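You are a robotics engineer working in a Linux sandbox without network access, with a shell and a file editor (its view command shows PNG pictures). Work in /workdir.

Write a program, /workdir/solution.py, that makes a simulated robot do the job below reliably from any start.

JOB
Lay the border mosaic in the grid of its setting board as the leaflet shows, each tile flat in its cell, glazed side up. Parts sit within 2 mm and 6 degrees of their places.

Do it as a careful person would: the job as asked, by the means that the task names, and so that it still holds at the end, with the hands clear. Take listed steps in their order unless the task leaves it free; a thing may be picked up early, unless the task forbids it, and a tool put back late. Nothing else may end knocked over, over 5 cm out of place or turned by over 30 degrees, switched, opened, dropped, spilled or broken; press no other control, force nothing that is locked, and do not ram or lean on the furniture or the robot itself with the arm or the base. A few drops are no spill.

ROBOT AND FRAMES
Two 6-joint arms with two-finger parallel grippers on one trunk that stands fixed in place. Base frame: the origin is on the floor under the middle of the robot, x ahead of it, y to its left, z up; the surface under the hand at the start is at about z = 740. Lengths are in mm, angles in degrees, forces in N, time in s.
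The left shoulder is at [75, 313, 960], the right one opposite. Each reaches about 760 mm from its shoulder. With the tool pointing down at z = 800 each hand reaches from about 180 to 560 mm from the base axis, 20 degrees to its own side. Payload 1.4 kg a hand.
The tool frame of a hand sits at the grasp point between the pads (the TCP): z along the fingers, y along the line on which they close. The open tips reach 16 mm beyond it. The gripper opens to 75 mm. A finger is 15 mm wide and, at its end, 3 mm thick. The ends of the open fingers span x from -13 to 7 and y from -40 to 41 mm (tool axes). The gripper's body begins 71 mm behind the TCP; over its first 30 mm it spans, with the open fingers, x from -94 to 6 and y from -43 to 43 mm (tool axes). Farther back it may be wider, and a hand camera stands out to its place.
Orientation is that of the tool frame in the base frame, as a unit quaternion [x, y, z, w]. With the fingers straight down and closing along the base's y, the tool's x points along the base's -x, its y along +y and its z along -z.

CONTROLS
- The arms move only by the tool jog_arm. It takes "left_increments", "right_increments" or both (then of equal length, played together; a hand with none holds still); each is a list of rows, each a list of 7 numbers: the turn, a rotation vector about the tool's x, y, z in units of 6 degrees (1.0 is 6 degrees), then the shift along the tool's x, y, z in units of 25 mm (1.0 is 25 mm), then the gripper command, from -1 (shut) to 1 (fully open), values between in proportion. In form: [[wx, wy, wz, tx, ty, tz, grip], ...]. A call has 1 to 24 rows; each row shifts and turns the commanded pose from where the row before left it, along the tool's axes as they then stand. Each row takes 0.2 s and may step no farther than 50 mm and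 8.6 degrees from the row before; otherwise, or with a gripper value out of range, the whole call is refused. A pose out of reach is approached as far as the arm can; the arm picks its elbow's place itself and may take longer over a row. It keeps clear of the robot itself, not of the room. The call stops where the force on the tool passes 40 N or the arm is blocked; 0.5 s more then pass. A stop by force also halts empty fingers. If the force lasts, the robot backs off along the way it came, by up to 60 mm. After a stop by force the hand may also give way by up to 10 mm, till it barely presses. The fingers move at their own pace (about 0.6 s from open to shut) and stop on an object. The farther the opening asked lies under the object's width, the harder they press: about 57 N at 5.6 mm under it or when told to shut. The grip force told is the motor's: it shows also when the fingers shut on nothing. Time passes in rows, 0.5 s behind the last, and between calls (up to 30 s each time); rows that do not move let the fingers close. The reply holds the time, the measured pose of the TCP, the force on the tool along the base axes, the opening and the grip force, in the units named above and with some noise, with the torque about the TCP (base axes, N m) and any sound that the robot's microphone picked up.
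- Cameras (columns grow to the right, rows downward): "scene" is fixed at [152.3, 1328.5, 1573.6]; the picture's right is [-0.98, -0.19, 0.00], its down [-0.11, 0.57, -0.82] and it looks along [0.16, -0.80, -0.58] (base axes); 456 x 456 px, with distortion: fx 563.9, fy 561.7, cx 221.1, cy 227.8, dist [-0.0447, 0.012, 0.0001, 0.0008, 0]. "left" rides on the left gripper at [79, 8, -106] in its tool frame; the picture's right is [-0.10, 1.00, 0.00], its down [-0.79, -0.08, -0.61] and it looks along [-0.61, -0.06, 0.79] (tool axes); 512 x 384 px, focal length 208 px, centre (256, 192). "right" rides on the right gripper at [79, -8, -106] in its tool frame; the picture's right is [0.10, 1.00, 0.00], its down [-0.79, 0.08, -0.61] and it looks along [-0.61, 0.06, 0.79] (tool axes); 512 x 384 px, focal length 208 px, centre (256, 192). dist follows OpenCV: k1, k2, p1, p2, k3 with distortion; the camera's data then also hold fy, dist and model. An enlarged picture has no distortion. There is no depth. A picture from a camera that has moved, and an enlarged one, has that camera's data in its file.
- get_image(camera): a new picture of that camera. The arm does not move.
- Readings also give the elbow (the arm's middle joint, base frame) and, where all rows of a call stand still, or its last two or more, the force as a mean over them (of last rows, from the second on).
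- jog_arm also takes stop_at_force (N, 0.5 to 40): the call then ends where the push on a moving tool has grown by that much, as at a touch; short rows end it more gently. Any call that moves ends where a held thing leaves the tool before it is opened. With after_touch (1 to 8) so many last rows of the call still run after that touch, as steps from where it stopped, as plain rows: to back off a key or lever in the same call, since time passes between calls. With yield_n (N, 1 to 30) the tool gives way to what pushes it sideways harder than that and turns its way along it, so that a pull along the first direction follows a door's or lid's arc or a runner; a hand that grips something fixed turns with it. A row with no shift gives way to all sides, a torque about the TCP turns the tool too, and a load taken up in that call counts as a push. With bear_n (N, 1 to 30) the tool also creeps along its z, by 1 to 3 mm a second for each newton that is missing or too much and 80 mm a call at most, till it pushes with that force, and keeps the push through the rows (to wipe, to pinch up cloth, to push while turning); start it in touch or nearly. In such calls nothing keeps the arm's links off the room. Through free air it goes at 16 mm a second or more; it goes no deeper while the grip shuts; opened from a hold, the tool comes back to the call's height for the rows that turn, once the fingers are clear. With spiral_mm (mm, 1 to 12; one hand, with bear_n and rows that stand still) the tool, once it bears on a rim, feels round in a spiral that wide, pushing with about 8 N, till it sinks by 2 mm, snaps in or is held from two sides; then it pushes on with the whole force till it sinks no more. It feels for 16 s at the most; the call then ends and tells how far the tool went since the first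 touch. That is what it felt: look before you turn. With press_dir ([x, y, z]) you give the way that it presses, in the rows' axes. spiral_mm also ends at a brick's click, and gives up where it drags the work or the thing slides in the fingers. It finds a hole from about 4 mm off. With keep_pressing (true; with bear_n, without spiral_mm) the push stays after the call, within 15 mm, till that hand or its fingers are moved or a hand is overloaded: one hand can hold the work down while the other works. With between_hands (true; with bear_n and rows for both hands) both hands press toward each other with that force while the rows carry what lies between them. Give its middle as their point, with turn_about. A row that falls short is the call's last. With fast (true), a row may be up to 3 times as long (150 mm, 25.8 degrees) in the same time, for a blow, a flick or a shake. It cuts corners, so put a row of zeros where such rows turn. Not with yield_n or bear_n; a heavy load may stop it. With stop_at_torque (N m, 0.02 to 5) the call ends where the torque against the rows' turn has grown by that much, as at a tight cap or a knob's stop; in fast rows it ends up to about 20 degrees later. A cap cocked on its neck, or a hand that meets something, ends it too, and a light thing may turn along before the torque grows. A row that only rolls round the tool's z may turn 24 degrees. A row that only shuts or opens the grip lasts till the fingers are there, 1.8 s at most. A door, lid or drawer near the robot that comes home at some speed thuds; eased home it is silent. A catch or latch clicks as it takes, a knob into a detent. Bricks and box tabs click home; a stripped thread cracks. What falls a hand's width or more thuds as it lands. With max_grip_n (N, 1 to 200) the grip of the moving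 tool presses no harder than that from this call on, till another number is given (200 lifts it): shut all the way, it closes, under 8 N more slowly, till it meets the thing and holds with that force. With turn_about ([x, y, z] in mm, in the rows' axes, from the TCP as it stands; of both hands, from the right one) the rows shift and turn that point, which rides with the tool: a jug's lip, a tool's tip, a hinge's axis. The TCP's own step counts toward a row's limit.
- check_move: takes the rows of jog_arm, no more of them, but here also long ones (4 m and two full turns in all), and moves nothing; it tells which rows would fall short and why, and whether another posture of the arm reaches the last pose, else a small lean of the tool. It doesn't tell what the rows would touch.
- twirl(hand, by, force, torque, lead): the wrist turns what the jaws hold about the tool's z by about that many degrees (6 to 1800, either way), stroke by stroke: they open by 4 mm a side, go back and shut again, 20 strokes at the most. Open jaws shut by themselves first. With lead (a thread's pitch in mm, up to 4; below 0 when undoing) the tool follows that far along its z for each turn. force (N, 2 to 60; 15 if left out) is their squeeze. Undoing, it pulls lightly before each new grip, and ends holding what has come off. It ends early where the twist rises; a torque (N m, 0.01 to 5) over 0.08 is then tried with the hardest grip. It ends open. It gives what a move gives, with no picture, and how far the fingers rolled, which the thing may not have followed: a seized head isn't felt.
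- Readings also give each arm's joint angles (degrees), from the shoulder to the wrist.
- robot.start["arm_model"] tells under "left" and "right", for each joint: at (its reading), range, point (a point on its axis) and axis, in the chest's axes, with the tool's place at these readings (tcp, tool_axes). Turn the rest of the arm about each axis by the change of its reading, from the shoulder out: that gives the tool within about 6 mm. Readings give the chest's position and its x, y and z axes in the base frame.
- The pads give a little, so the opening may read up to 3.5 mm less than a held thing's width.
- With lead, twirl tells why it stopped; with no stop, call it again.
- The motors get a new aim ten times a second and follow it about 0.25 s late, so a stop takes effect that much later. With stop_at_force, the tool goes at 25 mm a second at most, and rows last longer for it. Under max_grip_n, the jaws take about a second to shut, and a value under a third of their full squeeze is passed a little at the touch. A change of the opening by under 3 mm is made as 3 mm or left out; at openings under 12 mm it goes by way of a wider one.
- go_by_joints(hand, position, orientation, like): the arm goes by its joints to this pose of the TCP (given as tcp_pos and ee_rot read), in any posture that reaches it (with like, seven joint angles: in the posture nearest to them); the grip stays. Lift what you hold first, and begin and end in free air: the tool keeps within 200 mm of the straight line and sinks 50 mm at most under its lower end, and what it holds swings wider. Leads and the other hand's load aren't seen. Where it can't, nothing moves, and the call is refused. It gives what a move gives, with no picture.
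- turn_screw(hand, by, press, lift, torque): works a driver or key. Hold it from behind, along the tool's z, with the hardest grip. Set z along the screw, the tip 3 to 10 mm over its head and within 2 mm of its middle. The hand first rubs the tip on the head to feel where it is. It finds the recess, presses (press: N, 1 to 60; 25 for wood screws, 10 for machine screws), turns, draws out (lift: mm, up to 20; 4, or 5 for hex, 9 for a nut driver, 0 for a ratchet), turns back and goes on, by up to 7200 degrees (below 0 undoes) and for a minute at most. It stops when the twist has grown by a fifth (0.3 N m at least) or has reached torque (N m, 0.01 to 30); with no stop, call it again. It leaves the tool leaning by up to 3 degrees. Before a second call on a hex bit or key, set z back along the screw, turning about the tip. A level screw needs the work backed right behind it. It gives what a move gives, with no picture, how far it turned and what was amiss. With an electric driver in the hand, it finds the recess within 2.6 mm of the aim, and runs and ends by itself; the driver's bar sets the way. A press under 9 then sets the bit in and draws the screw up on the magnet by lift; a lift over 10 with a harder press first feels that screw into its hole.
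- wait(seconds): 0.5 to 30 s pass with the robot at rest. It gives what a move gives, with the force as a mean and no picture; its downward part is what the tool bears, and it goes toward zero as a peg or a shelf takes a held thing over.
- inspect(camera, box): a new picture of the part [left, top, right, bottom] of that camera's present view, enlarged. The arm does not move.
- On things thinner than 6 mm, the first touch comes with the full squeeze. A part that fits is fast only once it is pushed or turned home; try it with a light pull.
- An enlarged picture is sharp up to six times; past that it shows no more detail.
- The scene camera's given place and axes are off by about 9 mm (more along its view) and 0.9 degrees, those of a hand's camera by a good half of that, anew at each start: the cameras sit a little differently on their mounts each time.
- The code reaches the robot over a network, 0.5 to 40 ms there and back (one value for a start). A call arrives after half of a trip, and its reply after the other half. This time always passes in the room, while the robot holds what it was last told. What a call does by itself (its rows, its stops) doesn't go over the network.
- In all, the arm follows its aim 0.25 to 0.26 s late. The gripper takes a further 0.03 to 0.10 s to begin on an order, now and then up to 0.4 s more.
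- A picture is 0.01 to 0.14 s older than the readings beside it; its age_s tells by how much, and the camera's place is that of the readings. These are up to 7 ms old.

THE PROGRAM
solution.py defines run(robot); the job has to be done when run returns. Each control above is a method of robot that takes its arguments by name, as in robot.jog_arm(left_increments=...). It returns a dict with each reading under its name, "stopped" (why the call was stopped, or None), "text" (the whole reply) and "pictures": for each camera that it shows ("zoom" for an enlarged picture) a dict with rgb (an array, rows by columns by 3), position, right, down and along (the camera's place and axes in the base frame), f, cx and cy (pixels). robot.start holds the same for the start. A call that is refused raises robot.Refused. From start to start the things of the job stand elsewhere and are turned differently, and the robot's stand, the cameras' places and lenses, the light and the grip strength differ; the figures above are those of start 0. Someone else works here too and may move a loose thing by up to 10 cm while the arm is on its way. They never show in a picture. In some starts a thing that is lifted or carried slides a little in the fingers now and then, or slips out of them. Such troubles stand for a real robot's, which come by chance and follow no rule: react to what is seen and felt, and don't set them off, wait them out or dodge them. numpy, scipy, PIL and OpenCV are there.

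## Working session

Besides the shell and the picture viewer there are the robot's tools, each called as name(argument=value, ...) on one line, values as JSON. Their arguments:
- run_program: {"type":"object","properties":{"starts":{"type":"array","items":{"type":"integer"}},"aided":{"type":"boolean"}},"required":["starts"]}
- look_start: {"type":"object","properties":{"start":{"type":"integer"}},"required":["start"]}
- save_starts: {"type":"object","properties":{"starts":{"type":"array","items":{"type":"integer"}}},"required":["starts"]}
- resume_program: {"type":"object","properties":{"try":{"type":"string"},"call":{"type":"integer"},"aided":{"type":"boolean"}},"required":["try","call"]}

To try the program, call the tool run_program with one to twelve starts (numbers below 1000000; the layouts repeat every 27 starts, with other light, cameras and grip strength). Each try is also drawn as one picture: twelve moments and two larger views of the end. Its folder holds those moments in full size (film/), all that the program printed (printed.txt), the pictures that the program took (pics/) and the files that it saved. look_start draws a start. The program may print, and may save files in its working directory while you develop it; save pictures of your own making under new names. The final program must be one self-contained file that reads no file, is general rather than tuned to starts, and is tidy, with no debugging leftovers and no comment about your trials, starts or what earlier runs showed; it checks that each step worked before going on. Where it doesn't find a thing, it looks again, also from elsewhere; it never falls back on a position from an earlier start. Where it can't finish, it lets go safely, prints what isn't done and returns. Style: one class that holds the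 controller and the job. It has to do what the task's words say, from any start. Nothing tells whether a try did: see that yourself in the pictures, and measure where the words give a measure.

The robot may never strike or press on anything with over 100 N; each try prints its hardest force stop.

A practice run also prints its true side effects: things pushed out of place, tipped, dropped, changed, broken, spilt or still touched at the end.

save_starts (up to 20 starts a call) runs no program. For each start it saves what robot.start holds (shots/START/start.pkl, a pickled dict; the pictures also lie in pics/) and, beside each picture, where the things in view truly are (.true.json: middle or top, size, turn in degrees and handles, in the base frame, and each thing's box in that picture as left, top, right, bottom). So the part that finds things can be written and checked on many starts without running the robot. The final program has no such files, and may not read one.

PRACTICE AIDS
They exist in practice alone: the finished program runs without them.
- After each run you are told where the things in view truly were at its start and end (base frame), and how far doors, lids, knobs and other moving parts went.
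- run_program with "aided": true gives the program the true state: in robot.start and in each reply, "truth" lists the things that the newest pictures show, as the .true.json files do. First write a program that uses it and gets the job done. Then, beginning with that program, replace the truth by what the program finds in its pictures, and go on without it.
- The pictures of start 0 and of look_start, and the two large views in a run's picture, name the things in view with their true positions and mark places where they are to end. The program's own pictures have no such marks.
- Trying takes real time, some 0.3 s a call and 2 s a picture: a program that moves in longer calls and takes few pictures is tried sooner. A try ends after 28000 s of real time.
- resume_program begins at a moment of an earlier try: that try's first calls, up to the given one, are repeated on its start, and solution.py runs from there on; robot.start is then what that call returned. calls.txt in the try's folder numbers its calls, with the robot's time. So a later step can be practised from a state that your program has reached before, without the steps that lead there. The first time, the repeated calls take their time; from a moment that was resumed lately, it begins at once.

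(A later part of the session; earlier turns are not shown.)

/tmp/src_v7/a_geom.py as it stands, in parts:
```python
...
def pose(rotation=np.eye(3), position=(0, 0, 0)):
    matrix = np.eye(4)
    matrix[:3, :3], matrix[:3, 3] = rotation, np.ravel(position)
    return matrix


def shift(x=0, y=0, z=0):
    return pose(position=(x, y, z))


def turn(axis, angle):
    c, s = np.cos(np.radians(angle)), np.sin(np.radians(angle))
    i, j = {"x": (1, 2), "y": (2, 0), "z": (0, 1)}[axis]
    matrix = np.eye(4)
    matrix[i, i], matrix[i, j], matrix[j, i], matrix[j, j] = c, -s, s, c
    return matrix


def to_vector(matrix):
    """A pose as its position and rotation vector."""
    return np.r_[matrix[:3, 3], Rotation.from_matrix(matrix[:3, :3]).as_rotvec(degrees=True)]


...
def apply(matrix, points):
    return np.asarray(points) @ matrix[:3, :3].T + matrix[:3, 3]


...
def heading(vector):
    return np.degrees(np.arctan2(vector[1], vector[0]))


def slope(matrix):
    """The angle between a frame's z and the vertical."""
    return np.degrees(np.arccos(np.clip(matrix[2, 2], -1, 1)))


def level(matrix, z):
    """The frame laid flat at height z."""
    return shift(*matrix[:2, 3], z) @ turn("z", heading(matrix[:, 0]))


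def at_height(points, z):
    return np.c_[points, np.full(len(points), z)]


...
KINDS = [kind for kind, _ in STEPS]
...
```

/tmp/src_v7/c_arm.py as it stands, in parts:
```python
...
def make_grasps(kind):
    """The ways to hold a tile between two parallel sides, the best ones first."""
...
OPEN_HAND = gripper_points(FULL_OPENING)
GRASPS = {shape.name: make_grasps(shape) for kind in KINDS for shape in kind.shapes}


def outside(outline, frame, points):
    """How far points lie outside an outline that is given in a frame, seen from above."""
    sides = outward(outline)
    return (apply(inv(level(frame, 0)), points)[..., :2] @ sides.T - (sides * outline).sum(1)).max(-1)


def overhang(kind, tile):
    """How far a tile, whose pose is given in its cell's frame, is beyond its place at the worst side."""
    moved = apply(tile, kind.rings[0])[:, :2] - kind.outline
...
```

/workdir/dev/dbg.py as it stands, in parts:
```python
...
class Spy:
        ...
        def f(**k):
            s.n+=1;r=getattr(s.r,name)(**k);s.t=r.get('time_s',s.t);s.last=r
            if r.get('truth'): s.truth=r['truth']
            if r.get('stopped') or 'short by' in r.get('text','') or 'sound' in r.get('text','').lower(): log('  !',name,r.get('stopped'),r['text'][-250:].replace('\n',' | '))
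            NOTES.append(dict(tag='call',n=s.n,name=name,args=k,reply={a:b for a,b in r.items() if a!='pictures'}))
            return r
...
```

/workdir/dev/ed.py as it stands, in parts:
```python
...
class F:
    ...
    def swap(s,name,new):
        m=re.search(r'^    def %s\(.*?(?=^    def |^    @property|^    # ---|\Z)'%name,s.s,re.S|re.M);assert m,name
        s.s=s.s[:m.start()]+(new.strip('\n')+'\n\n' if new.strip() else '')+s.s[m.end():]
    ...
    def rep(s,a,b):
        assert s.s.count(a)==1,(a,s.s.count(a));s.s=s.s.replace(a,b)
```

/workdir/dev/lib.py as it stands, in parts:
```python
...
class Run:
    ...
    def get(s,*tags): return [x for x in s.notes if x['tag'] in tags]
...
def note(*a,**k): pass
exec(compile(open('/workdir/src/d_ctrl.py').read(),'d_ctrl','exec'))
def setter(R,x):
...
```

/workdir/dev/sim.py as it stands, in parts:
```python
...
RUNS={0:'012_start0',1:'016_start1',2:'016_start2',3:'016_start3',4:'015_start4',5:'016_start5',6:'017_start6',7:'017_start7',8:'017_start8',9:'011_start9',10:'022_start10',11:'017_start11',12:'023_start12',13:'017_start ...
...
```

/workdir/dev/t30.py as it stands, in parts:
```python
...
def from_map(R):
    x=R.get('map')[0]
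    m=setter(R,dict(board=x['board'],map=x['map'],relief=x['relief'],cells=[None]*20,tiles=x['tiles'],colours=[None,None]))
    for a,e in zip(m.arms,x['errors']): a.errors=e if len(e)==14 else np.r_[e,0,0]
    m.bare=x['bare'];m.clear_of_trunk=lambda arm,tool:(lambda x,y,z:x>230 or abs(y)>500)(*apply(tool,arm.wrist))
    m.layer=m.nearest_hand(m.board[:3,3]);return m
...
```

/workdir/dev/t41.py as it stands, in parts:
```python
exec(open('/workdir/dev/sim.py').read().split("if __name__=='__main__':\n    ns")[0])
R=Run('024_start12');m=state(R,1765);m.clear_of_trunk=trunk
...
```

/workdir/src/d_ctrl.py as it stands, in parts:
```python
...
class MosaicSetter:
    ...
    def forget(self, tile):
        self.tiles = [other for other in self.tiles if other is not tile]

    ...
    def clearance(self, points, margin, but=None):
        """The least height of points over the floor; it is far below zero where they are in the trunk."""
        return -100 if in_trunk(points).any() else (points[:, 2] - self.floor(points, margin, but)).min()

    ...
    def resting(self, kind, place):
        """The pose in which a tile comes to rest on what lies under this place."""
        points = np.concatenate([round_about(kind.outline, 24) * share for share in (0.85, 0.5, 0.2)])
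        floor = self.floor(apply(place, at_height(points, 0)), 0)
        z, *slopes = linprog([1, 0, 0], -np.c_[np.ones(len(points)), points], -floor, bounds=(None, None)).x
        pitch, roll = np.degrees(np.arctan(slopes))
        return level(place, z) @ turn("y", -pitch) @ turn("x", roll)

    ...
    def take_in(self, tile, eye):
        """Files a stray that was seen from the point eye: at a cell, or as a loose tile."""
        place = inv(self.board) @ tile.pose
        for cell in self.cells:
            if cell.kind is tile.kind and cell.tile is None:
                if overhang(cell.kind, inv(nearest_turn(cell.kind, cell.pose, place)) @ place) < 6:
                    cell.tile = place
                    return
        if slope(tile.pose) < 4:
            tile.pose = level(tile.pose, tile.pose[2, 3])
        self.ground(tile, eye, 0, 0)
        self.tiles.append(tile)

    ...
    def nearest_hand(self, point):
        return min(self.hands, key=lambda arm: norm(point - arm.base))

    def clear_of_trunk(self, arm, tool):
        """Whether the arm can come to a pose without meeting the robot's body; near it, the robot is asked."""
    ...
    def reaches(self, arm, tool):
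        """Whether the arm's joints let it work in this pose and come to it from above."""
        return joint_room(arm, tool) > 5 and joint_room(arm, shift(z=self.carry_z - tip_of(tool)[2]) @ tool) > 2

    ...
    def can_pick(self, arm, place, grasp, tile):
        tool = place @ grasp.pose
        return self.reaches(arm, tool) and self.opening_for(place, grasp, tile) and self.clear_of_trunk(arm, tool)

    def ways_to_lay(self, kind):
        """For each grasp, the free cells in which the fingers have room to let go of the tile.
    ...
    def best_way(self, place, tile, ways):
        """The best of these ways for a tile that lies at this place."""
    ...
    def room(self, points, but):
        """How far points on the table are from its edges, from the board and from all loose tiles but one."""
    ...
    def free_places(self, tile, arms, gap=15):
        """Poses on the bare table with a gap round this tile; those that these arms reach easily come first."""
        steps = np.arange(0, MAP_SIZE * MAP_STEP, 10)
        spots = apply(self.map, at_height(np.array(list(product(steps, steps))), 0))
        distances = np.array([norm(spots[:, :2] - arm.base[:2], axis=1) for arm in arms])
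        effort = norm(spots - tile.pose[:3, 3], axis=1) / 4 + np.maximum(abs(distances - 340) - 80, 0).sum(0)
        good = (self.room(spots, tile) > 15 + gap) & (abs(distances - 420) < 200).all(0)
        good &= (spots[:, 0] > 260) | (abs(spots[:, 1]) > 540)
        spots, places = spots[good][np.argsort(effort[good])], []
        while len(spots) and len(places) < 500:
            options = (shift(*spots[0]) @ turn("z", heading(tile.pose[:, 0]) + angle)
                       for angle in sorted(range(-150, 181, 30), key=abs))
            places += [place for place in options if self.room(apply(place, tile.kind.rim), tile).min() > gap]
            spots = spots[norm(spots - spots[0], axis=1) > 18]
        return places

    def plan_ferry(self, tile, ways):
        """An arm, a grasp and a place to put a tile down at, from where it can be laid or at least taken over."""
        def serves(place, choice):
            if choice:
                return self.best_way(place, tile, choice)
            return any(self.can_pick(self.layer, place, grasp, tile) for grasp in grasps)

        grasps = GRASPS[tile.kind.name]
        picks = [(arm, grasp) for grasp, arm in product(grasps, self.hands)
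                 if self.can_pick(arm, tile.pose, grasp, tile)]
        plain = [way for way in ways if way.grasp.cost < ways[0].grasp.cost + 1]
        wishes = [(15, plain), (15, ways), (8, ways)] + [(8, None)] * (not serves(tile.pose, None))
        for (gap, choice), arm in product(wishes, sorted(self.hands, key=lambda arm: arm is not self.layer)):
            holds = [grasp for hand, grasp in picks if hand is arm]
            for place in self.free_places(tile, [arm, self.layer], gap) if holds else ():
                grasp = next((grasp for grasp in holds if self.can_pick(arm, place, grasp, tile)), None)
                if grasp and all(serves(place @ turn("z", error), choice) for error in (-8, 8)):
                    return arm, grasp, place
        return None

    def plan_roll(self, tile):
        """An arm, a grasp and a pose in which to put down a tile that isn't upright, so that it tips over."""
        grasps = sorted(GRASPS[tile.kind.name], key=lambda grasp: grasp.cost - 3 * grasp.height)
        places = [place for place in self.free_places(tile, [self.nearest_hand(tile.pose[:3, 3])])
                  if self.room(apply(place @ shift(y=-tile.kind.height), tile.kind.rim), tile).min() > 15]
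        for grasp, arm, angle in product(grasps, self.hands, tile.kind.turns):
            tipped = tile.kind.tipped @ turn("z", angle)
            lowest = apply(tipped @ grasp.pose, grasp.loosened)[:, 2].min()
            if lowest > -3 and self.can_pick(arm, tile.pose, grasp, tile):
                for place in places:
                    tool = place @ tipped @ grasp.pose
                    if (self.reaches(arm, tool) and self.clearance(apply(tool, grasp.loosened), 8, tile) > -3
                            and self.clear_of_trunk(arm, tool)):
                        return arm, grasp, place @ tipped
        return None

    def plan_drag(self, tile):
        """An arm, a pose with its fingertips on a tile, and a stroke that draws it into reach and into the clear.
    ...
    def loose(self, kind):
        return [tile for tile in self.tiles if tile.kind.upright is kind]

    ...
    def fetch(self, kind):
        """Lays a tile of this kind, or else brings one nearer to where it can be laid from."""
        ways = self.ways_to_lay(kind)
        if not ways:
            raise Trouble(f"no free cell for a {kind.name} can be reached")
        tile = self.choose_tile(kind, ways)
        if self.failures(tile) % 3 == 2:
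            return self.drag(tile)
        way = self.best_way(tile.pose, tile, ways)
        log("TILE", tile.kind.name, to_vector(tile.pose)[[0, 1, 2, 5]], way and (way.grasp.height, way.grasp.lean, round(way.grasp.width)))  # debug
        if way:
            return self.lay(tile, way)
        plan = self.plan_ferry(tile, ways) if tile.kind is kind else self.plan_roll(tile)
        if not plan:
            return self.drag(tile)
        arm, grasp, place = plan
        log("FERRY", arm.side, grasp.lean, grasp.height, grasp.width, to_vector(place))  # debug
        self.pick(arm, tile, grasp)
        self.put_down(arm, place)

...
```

View /workdir/pics/z.png

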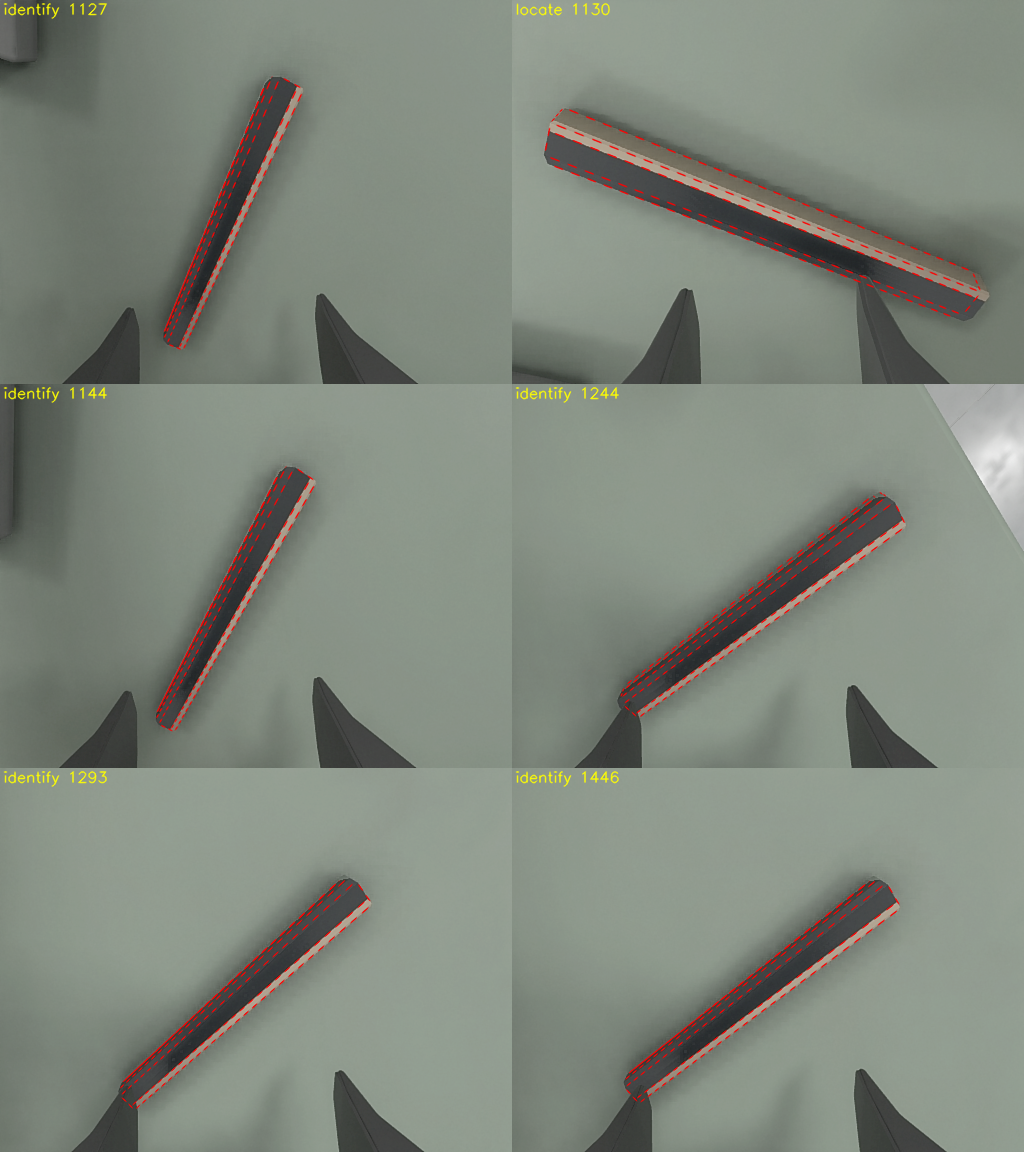

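```bash
cd /workdir && cp -r src /tmp/src_v8 && python - <<'EOF'
exec(open('dev/ed.py').read())
with F('src/d_ctrl.py') as f:
    f.rep("""        spots = apply(self.map, at_height(np.array(list(product(steps, steps))), 0))
""","""        spots = apply(level(self.map, self.table_z), at_height(np.array(list(product(steps, steps))), 0))
""")
    f.rep("""        if slope(tile.pose) < 4:
            tile.pose = level(tile.pose, tile.pose[2, 3])
""","""        on_table = self.resting(tile.kind, tile.pose)[2, 3] < self.table_z + 1
        if slope(tile.pose) < (16 if on_table else 4):
            middle = tile.pose @ shift(z=tile.kind.height / 2)
            tile.pose = level(middle, middle[2, 3] - tile.kind.height / 2)
""")
EOF
cat dev/sim.py | head -70
```

```text
exec(open('/workdir/dev/t30.py').read().split("if __name__")[0])
import copy
RUNS={0:'012_start0',1:'016_start1',2:'016_start2',3:'016_start3',4:'015_start4',5:'016_start5',6:'017_start6',7:'017_start7',8:'017_start8',9:'011_start9',10:'022_start10',11:'017_start11',12:'023_start12',13:'017_start13'}
def trunk(arm,tool):
    x,y,z=apply(tool,arm.wrist);return x>252 or abs(y)>520 or tool[2,3]>850
def simulate(name,seed,verbose=False):
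    R=Run(name);m=from_map(R);m.clear_of_trunk=trunk;rng=np.random.default_rng(seed);ev=[]
    if seed:
        m.board=shift(*rng.normal(0,6,2))@m.board@turn('z',rng.normal(0,1.5))
        small=[t for t in m.tiles if t.kind is not PENCIL];ks=[t.kind for t in small];rng.shuffle(ks)
        for t,k in zip(small,ks): t.kind=k
        for t in m.tiles:
            for _ in range(30):
                p=shift(*rng.normal(0,25,2))@t.pose@turn('z',rng.uniform(0,360))
                if m.room(apply(p,t.kind.rim),t).min()>8: t.pose=p;break
    start=[(t.kind,t.pose.copy(),(255,255,255)) for t in m.tiles];held=[None]
    noise=lambda s,a:shift(*rng.normal(0,s,2))@turn('z',rng.normal(0,a))
    m.look_from=lambda *a:False;m.survey=lambda e:None
    def pick(arm,tile,g): m.forget(tile);held[0]=tile;ev.append(f'{arm.side[0]}{g.lean}')
    def put_down(arm,place): m.tiles.append(Record(kind=held[0].kind,pose=level(place,m.table_z)@noise(2,1.5),range=np.inf));ev.append('F')
    def lay(tile,way): m.forget(tile);way.cell.tile=way.target;way.cell.seated=way.cell.done=True;ev.append(f'L{way.grasp.lean}/{way.grasp.height:.0f}');ev.append('|')
    def drag(tile):
        m.failed_picks.append(tile.pose[:3,3]);arm,tool,stroke=m.plan_drag(tile);tile.pose=shift(*stroke*rng.uniform(.9,1.15))@tile.pose@noise(2,3);ev.append(f'D{arm.side[0]}{180-slope(tool):.0f}')
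    m.pick,m.put_down,m.lay,m.drag=pick,put_down,lay,drag
    bad=[];t0=time.process_time()
    for kind in KINDS:
        cells=[c for c in m.cells if c.kind is kind];n=0
        while m.loose(kind) and any(c.tile is None for c in cells):
            n+=1
            if n>5*len(cells)+4: bad.append((kind.name,[t.pose[:2,3].round() for t in m.loose(kind)]));break
            try: m.checked={};m.fetch(kind)
            except Trouble as e: ev.append('!'+str(e))
    print(name,seed,'BAD' if bad else 'ok',bad or '','F',ev.count('F'),'D',sum(e[0]=='D' for e in ev),'lean>0',sum(e[0]=='L' and not e.startswith('L0') for e in ev),'lean>20',sum(e[0]=='L' and abs(int(e[1:].split('/')[0]))>20 for e in ev),'cpu',round(time.process_time()-t0),flush=True)
    if verbose: print(' '.join(ev));grid([draw(m,start)],1)
    return m
if __name__=='__main__':
    ns=[int(a) for a in sys.argv[1].split(',')] if sys.argv[1]!='all' else list(RUNS)
    for seed in eval(sys.argv[2]):
        for n in ns: simulate(RUNS[n],seed,len(sys.argv)>3)
```

```bash
cd /workdir && nproc && cat > dev/t52.py <<'EOF'
exec(open('/workdir/dev/sim.py').read().split("if __name__")[0])
def test(name,seed):
    rng=np.random.default_rng(seed);R=Run(name);out=[]
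    for kind in KINDS:
        m=from_map(R);m.clear_of_trunk=trunk
        for k in KINDS[:KINDS.index(kind)]:
            m.tiles=[t for t in m.tiles if t.kind is not k]
            for c in m.cells:
                if c.kind is k: c.tile=c.pose;c.seated=c.done=True
        for shape in kind.shapes[1:]:
            src=m.loose(kind)[rng.integers(len(m.loose(kind)))];keep=m.tiles[:];m.forget(src)
            for _ in range(200):
                u=rng.uniform(0,1);p=(1-u)*src.pose[:2,3]+u*m.board[:2,3]+rng.normal(0,25,2)
                P=shift(*p,m.table_z)@turn('z',rng.uniform(0,360));tile=Record(kind=shape,pose=P,range=0)
                if m.room(apply(P,shape.rim),tile).min()>-6: break
            m.tiles.append(tile);ev=''
            for i in range(6):
                plan=m.plan_roll(tile)
                if plan: ev+='R';break
                try:
                    arm,tool,stroke=m.plan_drag(tile);tile.pose=shift(*stroke)@tile.pose@turn('z',rng.normal(0,4));ev+='d'
                except Trouble as e: ev+='!';break
            out.append(ev if ev.endswith('R') else f'[{ev} {shape.name} {P[:2,3].round()}]');m.tiles=keep
    print(name,seed,' '.join(out),flush=True)
for n in sys.argv[1].split(','): test(RUNS[int(n)],int(sys.argv[2]))
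EOF
export OMP_NUM_THREADS=1; (timeout 500 python dev/t52.py 0,1,2,3,4,5,6 0 > /tmp/a.txt 2>&1 & timeout 500 python dev/t52.py 7,8,9,10,11,12,13 0 > /tmp/b.txt 2>&1; wait); cat /tmp/a.txt /tmp/b.txt
```

```text
2
Traceback (most recent call last):
  File "/workdir/dev/t52.py", line 1, in <module>
    exec(open('/workdir/dev/sim.py').read().split("if __name__")[0])
    ~~~~^^^^^^^^^^^^^^^^^^^^^^^^^^^^^^^^^^^^^^^^^^^^^^^^^^^^^^^^^^^^
  File "<string>", line 1
    exec(open('/workdir/dev/t30.py').read().split("
                                                  ^
SyntaxError: unterminated string literal (detected at line 1)
Traceback (most recent call last):
  File "/workdir/dev/t52.py", line 1, in <module>
    exec(open('/workdir/dev/sim.py').read().split("if __name__")[0])
    ~~~~^^^^^^^^^^^^^^^^^^^^^^^^^^^^^^^^^^^^^^^^^^^^^^^^^^^^^^^^^^^^
  File "<string>", line 1
    exec(open('/workdir/dev/t30.py').read().split("
                                                  ^
SyntaxError: unterminated string literal (detected at line 1)
```

```bash
cd /workdir && sed -i "1s/.*/exec(open('\/workdir\/dev\/sim.py').read().rsplit('if __name__',1)[0])/" dev/t52.py && export OMP_NUM_THREADS=1; (timeout 500 python dev/t52.py 0,1,2,3,4,5,6 0 > /tmp/a.txt 2>&1 & timeout 500 python dev/t52.py 7,8,9,10,11,12,13 0 > /tmp/b.txt 2>&1; wait); cat /tmp/a.txt /tmp/b.txt
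```

```text
012_start0 0 dR dR R R R R R R R R R R
016_start1 0 R R R [dddddd white corner upside down [ 558. -118.]] R R R R R dR R R
016_start2 0 R R R [dddddd white corner upside down [477.  73.]] R dR R R R R R R
016_start3 0 R R R R R dR R R R R R R
015_start4 0 R dR R ddR R R R R R R R dddR
016_start5 0 R R R dddddR R R R R R R R R
017_start6 0 R R R dddddR R R R R R R R R
017_start7 0 R R R dddddR R R R R R R R R
017_start8 0 dR dR R R R R R R R R R R
011_start9 0 R R R dR R R R R R R R R
022_start10 0 R dR R dR R R R R R R R R
017_start11 0 R R R R R R R R R R R R
023_start12 0 dR R R R R R R R R R dR R
017_start13 0 R R R [dddddd white corner upside down [555. 403.]] R R R dR R R R R
```

```bash
cd /workdir && cat > dev/t53.py <<'EOF'
exec(open('/workdir/dev/lib.py').read())
for kind in KINDS:
    for s in kind.shapes[1:]:
        print(s.name,'tip',to_vector(s.tipped)[2:4],s.outline.round(1).tolist())
        seen={}
        for g in GRASPS[s.name]:
            for a in s.turns:
                T=s.tipped@turn('z',a)@g.pose
                low=apply(T,g.loosened)[:,2].min()
                if low>-3:
                    k=(round(g.width),g.lean,round(heading(-g.pose[:,0])),round(180-slope(T)));seen[k]=max(seen.get(k,-9),round(low,1))
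        print('    ',sorted(seen.items()))
EOF
python dev/t53.py | cut -c1-700
```

```text
lozenge on its side tip [ 2.58 27.98] [[-25.1, -5.5], [25.1, -5.5], [25.1, 5.5], [-25.1, 5.5]]
     [((11, -40, -180, 47), np.float64(17.3)), ((11, -40, 0, 47), np.float64(17.3)), ((11, -30, -180, 40), np.float64(24.1)), ((11, -30, 0, 40), np.float64(24.1)), ((11, -20, -180, 34), np.float64(24.1)), ((11, -20, 0, 34), np.float64(24.1)), ((11, -10, -180, 30), np.float64(24.1)), ((11, -10, 0, 30), np.float64(24.1)), ((11, 0, -180, 28), np.float64(24.1)), ((11, 0, 0, 28), np.float64(24.1)), ((11, 10, -180, 30), np.float64(24.1)), ((11, 10, 0, 30), np.float64(24.1)), ((11, 20, -180, 34), np.float64(24.1)), ((11, 20, 0, 34), np.float64(24.1)), ((11, 30, -180, 40), np.float64(24.1)), ((11, 30, 0, 40), np.float64(24.1)), ((11, 40, -180, 47), np.float64(24.1)), ((11, 40, 0, 47), np.float64(24.
lozenge upside down tip [17.83 84.02] [[25.1, 18.0], [-12.9, 18.0], [-25.1, -18.0], [12.9, -18.0]]
     [((36, -40, -109, 47), np.float64(3.9)), ((36, -40, 71, 47), np.float64(3.9)), ((36, 40, -109, 47), np.float64(-1.4)), ((36, 40, 71, 47), np.float64(-1.4))]
white corner on its side tip [ 2.68 29.14] [[-15.3, -5.5], [15.3, -5.5], [15.3, 5.5], [-15.3, 5.5]]
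     [((11, -40, -180, 48), np.float64(14.1)), ((11, -40, 0, 48), np.float64(14.1)), ((11, -30, -180, 41), np.float64(21.6)), ((11, -30, 0, 41), np.float64(21.6)), ((11, -20, -180, 35), np.float64(21.6)), ((11, -20, 0, 35), np.float64(21.6)), ((11, -10, -180, 31), np.float64(21.6)), ((11, -10, 0, 31), np.float64(21.6)), ((11, 0, -180, 29), np.float64(21.6)), ((11, 0, 0, 29), np.float64(21.6)), ((11, 10, -180, 31), np.float64(21.6)), ((11, 10, 0, 31), np.float64(21.6)), ((11, 20, -180, 35), np.float64(21.6)), ((11, 20, 0, 35), np.float64(21.6)), ((11, 30, -180, 41), np.float64(21.6)), ((11, 30, 0, 41), np.float64(21.6)), ((11, 40, -180, 48), np.float64(21.6)), ((11, 40, 0, 48), np.float64(21.
white corner upside down tip [11.7  76.74] [[-17.7, -12.2], [12.8, -12.2], [12.8, 21.4], [-17.7, -0.5]]
     [((30, -40, 90, 37), np.float64(0.6)), ((30, -30, 90, 47), np.float64(0.0)), ((30, 30, -90, 47), np.float64(-2.7)), ((30, 40, -90, 37), np.float64(2.1))]
yellow corner on its side tip [ 2.68 29.14] [[-15.3, -5.5], [15.3, -5.5], [15.3, 5.5], [-15.3, 5.5]]
     [((11, -40, -180, 48), np.float64(14.1)), ((11, -40, 0, 48), np.float64(14.1)), ((11, -30, -180, 41), np.float64(21.6)), ((11, -30, 0, 41), np.float64(21.6)), ((11, -20, -180, 35), np.float64(21.6)), ((11, -20, 0, 35), np.float64(21.6)), ((11, -10, -180, 31), np.float64(21.6)), ((11, -10, 0, 31), np.float64(21.6)), ((11, 0, -180, 29), np.float64(21.6)), ((11, 0, 0, 29), np.float64(21.6)), ((11, 10, -180, 31), np.float64(21.6)), ((11, 10, 0, 31), np.float64(21.6)), ((11, 20, -180, 35), np.float64(21.6)), ((11, 20, 0, 35), np.float64(21.6)), ((11, 30, -180, 41), np.float64(21.6)), ((11, 30, 0, 41), np.float64(21.6)), ((11, 40, -180, 48), np.float64(21.6)), ((11, 40, 0, 48), np.float64(21.
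yellow corner upside down tip [11.7  76.74] [[-12.8, 21.4], [-12.8, -12.2], [17.7, -12.2], [17.7, -0.5]]
     [((30, -40, 90, 37), np.float64(0.6)), ((30, -30, 90, 47), np.float64(0.0)), ((30, 30, -90, 47), np.float64(-2.7)), ((30, 40, -90, 37), np.float64(2.1))]
wide bar on its side tip [ 3.2  35.62] [[-32.0, -5.5], [32.0, -5.5], [32.0, 5.5], [-32.0, 5.5]]
     [((11, -40, -180, 51), np.float64(0.2)), ((11, -40, 0, 51), np.float64(0.2)), ((11, -30, -180, 45), np.float64(11.5)), ((11, -30, 0, 45), np.float64(11.5)), ((11, -20, -180, 40), np.float64(11.5)), ((11, -20, 0, 40), np.float64(11.5)), ((11, -10, -180, 37), np.float64(11.5)), ((11, -10, 0, 37), np.float64(11.5)), ((11, 0, -180, 36), np.float64(11.5)), ((11, 0, 0, 36), np.float64(11.5)), ((11, 10, -180, 37), np.float64(11.5)), ((11, 10, 0, 37), np.float64(11.5)), ((11, 20, -180, 40), np.float64(11.5)), ((11, 20, 0, 40), np.float64(11.5)), ((11, 30, -180, 45), np.float64(11.5)), ((11, 30, 0, 45), np.float64(11.5)), ((11, 40, -180, 51), np.float64(11.5)), ((11, 40, 0, 51), np.float64(11.5)
wide bar upside down tip [11.47 76.38] [[-32.0, 12.0], [-32.0, -12.0], [32.0, -12.0], [32.0, 12.0]]
     [((64, -40, -90, 36), np.float64(6.6)), ((64, -40, 90, 36), np.float64(6.6)), ((64, -30, -90, 46), np.float64(6.1)), ((64, -30, 90, 46), np.float64(6.1)), ((64, 30, -90, 46), np.float64(4.1)), ((64, 30, 90, 46), np.float64(4.1)), ((64, 40, -90, 36), np.float64(8.1)), ((64, 40, 90, 36), np.float64(8.1))]
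narrow bar on its side tip [ 3.92 45.51] [[-32.0, -5.5], [32.0, -5.5], [32.0, 5.5], [-32.0, 5.5]]
     [((11, -30, -180, 53), np.float64(-0.8)), ((11, -30, 0, 53), np.float64(-0.8)), ((11, -20, -180, 49), np.float64(3.1)), ((11, -20, 0, 49), np.float64(3.1)), ((11, -10, -180, 46), np.float64(3.1)), ((11, -10, 0, 46), np.float64(3.1)), ((11, 0, -180, 46), np.float64(3.1)), ((11, 0, 0, 46), np.float64(3.1)), ((11, 10, -180, 46), np.float64(3.1)), ((11, 10, 0, 46), np.float64(3.1)), ((11, 20, -180, 49), np.float64(3.1)), ((11, 20, 0, 49), np.float64(3.1)), ((11, 30, -180, 53), np.float64(3.1)), ((11, 30, 0, 53), np.float64(3.1)), ((11, 40, -180, 58), np.float64(3.1)), ((11, 40, 0, 58), np.float64(3.1)), ((64, -40, 90, 6), np.float64(10.5)), ((64, -30, 90, 16), np.float64(9.3)), ((64, -20, 9
narrow bar upside down tip [ 7.02 66.49] [[-32.0, 8.0], [-32.0, -8.0], [32.0, -8.0], [32.0, 8.0]]
     [((64, -40, -90, 26), np.float64(4.7)), ((64, -40, 90, 26), np.float64(4.7)), ((64, -30, -90, 36), np.float64(3.9)), ((64, -30, 90, 36), np.float64(3.9)), ((64, -20, -90, 46), np.float64(3.4)), ((64, -20, 90, 46), np.float64(3.4)), ((64, 20, -90, 46), np.float64(1.2)), ((64, 20, 90, 46), np.float64(1.2)), ((64, 30, -90, 36), np.float64(5.5)), ((64, 30, 90, 36), np.float64(5.5)), ((64, 40, -90, 26), np.float64(6.1)), ((64, 40, 90, 26), np.float64(6.1))]
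pencil on its side tip [ 6.09 60.4 ] [[-69.0, -7.0], [69.0, -7.0], [69.0, 7.0], [-69.0, 7.0]]
     [((14, -10, -180, 61), np.float64(-2.0)), ((14, -10, 0, 61), np.float64(-2.0)), ((14, 0, -180, 60), np.float64(-2.0)), ((14, 0, 0, 60), np.float64(-2.0)), ((14, 10, -180, 61), np.float64(-2.0)), ((14, 10, 0, 61), np.float64(-2.0)), ((14, 20, -180, 62), np.float64(-2.0)), ((14, 20, 0, 62), np.float64(-2.0)), ((14, 30, -180, 65), np.float64(-2.0)), ((14, 30, 0, 65), np.float64(-2.0))]
pencil upside down tip [ 3.02 51.6 ] [[69.0, 6.0], [-69.0, 6.0], [-69.0, -6.0], [69.0, -6.0]]
     [((12, -20, -180, 54), np.float64(-1.1)), ((12, -20, 0, 54), np.float64(-1.1)), ((12, -10, -180, 52), np.float64(-1.1)), ((12, -10, 0, 52), np.float64(-1.1)), ((12, 0, -180, 52), np.float64(-1.1)), ((12, 0, 0, 52), np.float64(-1.1)), ((12, 10, -180, 52), np.float64(-1.1)), ((12, 10, 0, 52), np.float64(-1.1)), ((12, 20, -180, 54), np.float64(-1.1)), ((12, 20, 0, 54), np.float64(-1.1)), ((12, 30, -180, 57), np.float64(-1.1)), ((12, 30, 0, 57), np.float64(-1.1)), ((12, 40, -180, 62), np.float64(-1.1)), ((12, 40, 0, 62), np.float64(-1.1))]
```

```bash
cd /workdir && python - <<'EOF'
exec(open('dev/ed.py').read())
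with F('src/c_arm.py') as f:
    f.rep('''GRASPS = {shape.name: make_grasps(shape) for kind in KINDS for shape in kind.shapes}

''','''GRASPS = {shape.name: make_grasps(shape) for kind in KINDS for shape in kind.shapes}


def tipping_grasps(kind):
    """The grasps with which a tile that isn't upright can be set down tipped, each with that pose."""
    grasps = sorted(GRASPS[kind.name], key=lambda grasp: grasp.cost - 3 * grasp.height)
    poses = [kind.tipped @ turn("z", angle) for angle in kind.turns]
    return [(grasp, tipped) for grasp, tipped in product(grasps, poses)
            if apply(tipped @ grasp.pose, grasp.loosened)[:, 2].min() > -3]

''')
with F('src/d_ctrl.py') as f:
    f.swap('plan_ferry','''    def plan_ferry(self, tile, ways):
        """An arm, a grasp and a place to put a tile down at, from where it can be laid, taken over or rolled."""
        def serves(place, choice):
            if choice:
                return self.best_way(place, tile, choice)
            return any(self.can_pick(self.layer, place, grasp, tile) for grasp in onward)

        grasps, upright = GRASPS[tile.kind.name], tile.kind is tile.kind.upright
        onward = grasps if upright else [grasp for grasp, _ in tipping_grasps(tile.kind)]
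        picks = [(arm, grasp) for grasp, arm in product(grasps, self.hands)
                 if self.can_pick(arm, tile.pose, grasp, tile)]
        plain = [way for way in ways if way.grasp.cost < ways[0].grasp.cost + 1]
        wishes = [(15, plain), (15, ways), (8, ways)] * upright + [(8, None)] * (not serves(tile.pose, None))
        for (gap, choice), arm in product(wishes, sorted(self.hands, key=lambda arm: arm is not self.layer)):
            holds = [grasp for hand, grasp in picks if hand is arm]
            for place in self.free_places(tile, [arm, self.layer], gap) if holds else ():
                grasp = next((grasp for grasp in holds if self.can_pick(arm, place, grasp, tile)), None)
                if grasp and all(serves(place @ turn("z", error), choice) for error in (-8, 8)):
                    return arm, grasp, place
        return None
''')
    f.swap('plan_roll','''    def plan_roll(self, tile):
        """An arm, a grasp and a pose in which to put down a tile that isn't upright, so that it tips over."""
        places = [place for place in self.free_places(tile, [self.nearest_hand(tile.pose[:3, 3])])
                  if self.room(apply(place @ shift(y=-tile.kind.height), tile.kind.rim), tile).min() > 15]
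        for (grasp, tipped), arm in product(tipping_grasps(tile.kind), self.hands):
            for place in places if self.can_pick(arm, tile.pose, grasp, tile) else ():
                tool = place @ tipped @ grasp.pose
                if (self.reaches(arm, tool) and self.clearance(apply(tool, grasp.loosened), 8, tile) > -3
                        and self.clear_of_trunk(arm, tool)):
                    return arm, grasp, place @ tipped
        return None
''')
    f.rep("""        plan = self.plan_ferry(tile, ways) if tile.kind is kind else self.plan_roll(tile)
""","""        plan = tile.kind is not kind and self.plan_roll(tile) or self.plan_ferry(tile, ways)
""")
s=open('dev/t52.py').read()
s=s.replace("""                try:
                    arm,tool""","""                plan=m.plan_ferry(tile,m.ways_to_lay(kind))
                if plan: ev+='f';tile.pose=plan[2]@turn('z',rng.normal(0,2));continue
                try:
                    arm,tool""")
open('dev/t52.py','w').write(s)
EOF
export OMP_NUM_THREADS=1; (timeout 550 python dev/t52.py 0,1,2,3,4,5,6 0 > /tmp/a.txt 2>&1 & timeout 550 python dev/t52.py 7,8,9,10,11,12,13 0 > /tmp/b.txt 2>&1; wait); cat /tmp/a.txt /tmp/b.txt
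```

```text
012_start0 0 dR fR R R R R R R R R R R
016_start1 0 R R R fR R R R R R R R R
016_start2 0 R R R fR R R R R R R R R
016_start3 0 R R R R R dR R R R R R R
015_start4 0 R fR R fR R R R fR R R R R
016_start5 0 R R R fR R R R R R R R R
017_start6 0 R R R dfR R fR R R R R R R
017_start7 0 R R R dfR R [! yellow corner upside down [527. 535.]] R R R dR R R
017_start8 0 dR dR R R R R R R R R R R
011_start9 0 R R R fdR R R R R R R R R
022_start10 0 R fR R ffR R fR R R R R R R
017_start11 0 R R R R R R R R R R R R
023_start12 0 dR R R R R R R R R R dR R
017_start13 0 R R R fR R R R R R R R R
```

```bash
cd /workdir && for d in runs/0[12]*; do if [ -f $d/log.txt ] && ! grep -q DROP $d/log.txt; then grep -H -B1 -A14 "TROUBLE.*slipped" $d/log.txt | grep "left the tool\|slipped\|FOUND\|SEARCH" | cut -c1-170; fi; done; ls dev; cat dev/full.py
```

```text
runs/023_start0/log.txt- 458  647.6   ! jog_arm stopped in row 2 (left hand): the held thing left the tool; the commanded pose is now the measured one ow a turn about the
runs/023_start0/log.txt: 458  647.6 TROUBLE a pencil on its side slipped out of the fingers
runs/024_start4/log.txt-1086  858.0   ! jog_arm stopped in row 6 (left hand): the held thing left the tool; the commanded pose is now the measured one w a turn about the 
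runs/024_start4/log.txt:1086  858.0 TROUBLE Trouble a wide bar slipped out of the fingers
runs/024_start4/log.txt-1089  861.1 SEARCH wide bar [278.97 516.81 742.33] wide bar [266.97 533.31 742.33  48.28] 0.93
runs/024_start4/log.txt-1092  863.8 FOUND wide bar [266.9  533.2  740.18] 49.69 1.30 1.49
runs/027_start29/log.txt-1120 1049.0   ! jog_arm stopped in row 9 (left hand): the held thing left the tool; the commanded pose is now the measured one ow a turn about th
runs/027_start29/log.txt:1120 1049.0 TROUBLE Trouble a pencil slipped out of the fingers
runs/027_start29/log.txt-1124 1052.2 SEARCH pencil [440.39 398.71 741.71] pencil on its side [451.48 466.29 741.71  -5.3 ] 0.89
runs/027_start29/log.txt-1127 1056.4 FOUND pencil on its side [451.22 465.49 739.97] 174.98 5.37 1.46
base.py
boardfit0.py
calfit.py
dbg.py
e10.py
e11.py
e12.py
e13.py
e14.py
e15.py
e16.py
e17.py
e21.py
e22.py
e23.py
e9.py
ed.py
full.py
kin.py
lash.py
lib.py
micro.py
sheet.py
sim.py
t1.py
t10.py
t11.py
t12.py
t13.py
t14.py
t15.py
t16.py
t17.py
t18.py
t19.py
t2.py
t20.py
t21.py
t22.py
t23.py
t24.py
t25.py
t26.py
t27.py
t28.py
t29.py
t3.py
t30.py
t31.py
t32.py
t33.py
t34.py
t35.py
t36.py
t37.py
t38.py
t39.py
t4.py
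t40.py
t41.py
t42.py
t43.py
t44.py
t45.py
t46.py
t47.py
t48.py
t49.py
t5.py
t50.py
t51.py
t52.py
t53.py
t6.py
t7.py
t8.py
t9.py
vis0.py
def main(robot):
    with_drops(lambda kind:0,0,3000);full(robot)
```

```bash
cd /workdir && for d in runs/0[12]*; do if [ -f $d/log.txt ] && grep -q DROP $d/log.txt; then echo $d; grep "DROP\|FOUND\|FERRY" $d/log.txt | cut -c1-130 | head -24; fi; done | head -150
```

```text
runs/022_start0
  84  101.0 FOUND pencil on its side [248.34 563.08 734.79] 68.12 3.65 1.30
 113  141.0 FOUND pencil on its side [220.16 694.25 734.14] 93.46 5.27 1.27
 136  173.7 FOUND pencil on its side [226.01 699.58 738.74] 62.34 0.83 1.30
 164  211.6 FOUND wide bar upside down [372.8  -34.85 736.69] 150.72 1.55 1.40
 186  243.2 FOUND white corner on its side [382.49  23.8  736.19] -23.54 1.16 0.64
 192  250.1 FOUND white corner on its side [379.37  23.43 740.34] 151.08 0.73 0.95
 223  294.3 FOUND pencil on its side [540.79 276.61 731.9 ] 91.45 1.09 1.31
 244  329.2 FOUND pencil on its side [531.35 264.71 740.12] -149.51 2.42 1.27
 251  340.1 FERRY left 30 3.50 36.02 [389.96  26.37 741.37   0.     0.    92.16]
 266  354.7 DROP lozenge [456.82 -62.71 809.22] in board [320.42  84.34  48.46]
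 272  360.6 FOUND lozenge [494.73 -94.72 740.43] 92.70 0.87 1.14
 272  360.6 FERRY left 30 3.50 36.02 [389.96  26.37 741.37   0.     0.    92.7 ]
 304  397.6 DROP lozenge [403.97 110.04 792.97] in board [147.11  33.33  32.21]
 310  404.3 FOUND lozenge upside down [385.36  29.15 736.07] 146.48 2.75 1.19
 310  404.3 FERRY left 40 5.50 36.02 [449.85  30.08 759.2   30.67 101.86 113.09]
 331  434.1 FOUND lozenge on its side [448.79  44.28 744.72] -35.16 2.57 0.94
 331  434.1 FERRY left 0 30.52 11.00 [388.72  46.33 743.95  27.09  -8.58 -34.45]
 340  445.5 FERRY left 0 30.52 11.00 [389.96  26.37 743.95   2.05  42.21 169.42]
 344  452.1 FERRY left 0 30.52 11.00 [388.72  46.33 743.95  27.11  -8.49 -34.06]
 367  477.9 FOUND lozenge [389.94  25.28 738.25] 84.18 0.43 1.25
 380  494.3 DROP lozenge [377.57 309.56 790.36] in board [-52.67   9.06  29.6 ]
 386  500.2 FOUND lozenge [404.1  242.96 764.78] 88.52 0.48 1.33
 449  582.4 DROP lozenge [378.63 202.85 793.69] in board [54.04  8.99 32.93]
 455  587.8 FOUND lozenge [414.94 237.69 764.15] 122.77 0.90 1.20
runs/023_start12
 113  145.2 FERRY right 20 3.50 36.02 [329.88   4.5  739.4    0.     0.   169.77]
 220  275.6 FOUND lozenge [754.01 467.96 737.37] 101.85 1.69 0.84
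 227  286.5 FOUND lozenge [736.63 459.23 738.58] 102.56 2.48 0.89
 277  362.6 FERRY left 30 3.50 36.02 [440.77 427.   739.4    0.     0.   101.86]
 448  520.2 FERRY right 0 3.50 30.50 [ 349.87    4.94  739.4    -0.     -0.   -131.21]
 479  563.2 DROP white corner [489.74 119.99 794.41] in board [32.92 18.17 34.46]
 485  570.1 FOUND white corner [456.86 112.59 764.54] 91.95 24.36 1.40
 528  616.3 FERRY right 0 3.50 30.50 [ 349.87    4.94  739.4    -0.     -0.   -119.17]
 607  704.7 DROP yellow corner [469.62 174.57 794.45] in board [-21.72  -1.81  34.5 ]
 613  711.6 FOUND yellow corner [466.28 148.41 763.11] -132.67 7.36 1.34
 768  877.0 FERRY left 20 3.50 30.50 [482.06 367.88 739.4    0.     0.    12.04]
 869  966.5 DROP wide bar [472.21 282.58 791.81] in board [-129.72    1.07   31.85]
 875  974.0 FOUND wide bar [448.11 249.7  770.34] 114.41 0.60 1.51
 954 1057.3 DROP wide bar [472.79 140.96 790.24] in board [11.9   1.27 30.29]
 962 1066.3 FOUND wide bar upside down [489.9  161.69 762.45] 21.75 1.94 1.71
 963 1066.3 FERRY left 30 5.50 64.00 [ 345.55  204.89  750.87   19.22 -100.04 -127.18]
 982 1096.2 FOUND wide bar on its side [338.5  215.89 737.21] -157.71 1.14 1.51
 982 1096.2 FERRY left 0 18.50 11.00 [ 345.12  224.89  742.6     9.55  -48.48 -150.9 ]
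1002 1122.2 FOUND wide bar [343.72 228.15 735.67] 113.58 5.94 1.45
1011 1136.3 DROP wide bar [386.9  200.8  791.29] in board [-48.16 -84.46  31.34]
1017 1141.9 FOUND wide bar [365.88 215.02 736.28] 147.25 1.47 1.52
1155 1271.2 DROP narrow bar [483.16 208.23 809.56] in board [-55.34  11.82  49.61]
1161 1277.7 FOUND narrow bar [452.11 132.35 771.21] 94.60 2.62 1.45
1283 1455.0 FOUND narrow bar [466.02 164.02 767.67] 90.33 2.18 1.43
runs/023_start4
 447  632.0 FOUND lozenge [ 404.27 -123.81  742.42] 102.37 0.65 1.28
 597  762.8 DROP white corner [338.89  66.79 803.77] in board [ 27.7  -13.47  39.2 ]
 603  768.9 FOUND white corner [322.51  -0.65 767.  ] -88.87 0.68 1.50
```

```bash
cd /workdir && grep -H -A30 "FERRY.* 14.00 " runs/*/log.txt | grep "FERRY\|FOUND\|TROUBLE\|gripped\|felt" | cut -c1-170 | head -60; cat dev/e23.py
```

```text
def rolls(robot):
    m=quick(robot);arm=m.layer
    def roll(tile,tipped=None):
        keep=getattr(tile.kind,'tipped',None);kind=tile.kind
        if tipped is not None: kind.tipped=tipped
        m.checked={};plan=m.plan_roll(tile);kind.tipped=keep
        if not plan: raise Trouble('no roll plan for '+kind.name)
        a,g,place=plan;log('ROLL' if tipped is None else 'SPOIL',kind.name,g.lean,g.height,g.width,to_vector(place),'tool',180-slope(place@g.pose))
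        m.pick(a,tile,g);m.put_down(a,place);n=len(m.tiles);m.search(*m.lost.pop());return m.tiles[-1]
    for kind,side,depth in((PENCIL,0,1),(PENCIL,0,1),(NARROW,1,2),(WIDE,1,2),(WHITE,2,2),(LOZENGE,0,2),(PENCIL,0,1)):
        ts=[t for t in m.loose(kind) if t.kind is kind and any(m.can_pick(arm,t.pose,g,t) for g in GRASPS[kind.name][:20])]
        if not ts: log('NONE',kind.name);continue
        t=min(ts,key=lambda t:abs(norm(t.pose[:2,3]-arm.base[:2])-380)+100*(t.range==0))
        try:
            n=outward(kind.outline)[side];a=heading(n)-90
            R=turn('z',a)@turn('x',-heading([kind.height/2,(kind.outline@n).max()])-13)@turn('z',-a)
            t=roll(t,shift(z=-apply(R,kind.rings)[...,2].min())@R)
            if depth>1 and t.kind is kind.shapes[1]:
                R=turn('x',-heading([t.kind.height/2,5.5])-12);t=roll(t,shift(z=-apply(R,t.kind.rings)[...,2].min())@R)
            for _ in range(4):
                if t.kind is kind: break
                t=roll(t)
        except Trouble as e:
            log('TROUBLE',e);m.lost.clear()
            with suppress(Trouble): m.put_back()
        open('log.txt','w').write('\n'.join(LINES)+'\n')
def late(robot):
    with_drops(lambda k:{'lozenge':0,'white corner':0.1,'yellow corner':0.3}.get(k.name,0.7),2,3000);full(robot)
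def main(robot):
    (rolls if is_start(robot,233.1,497.1) else late)(robot)
```

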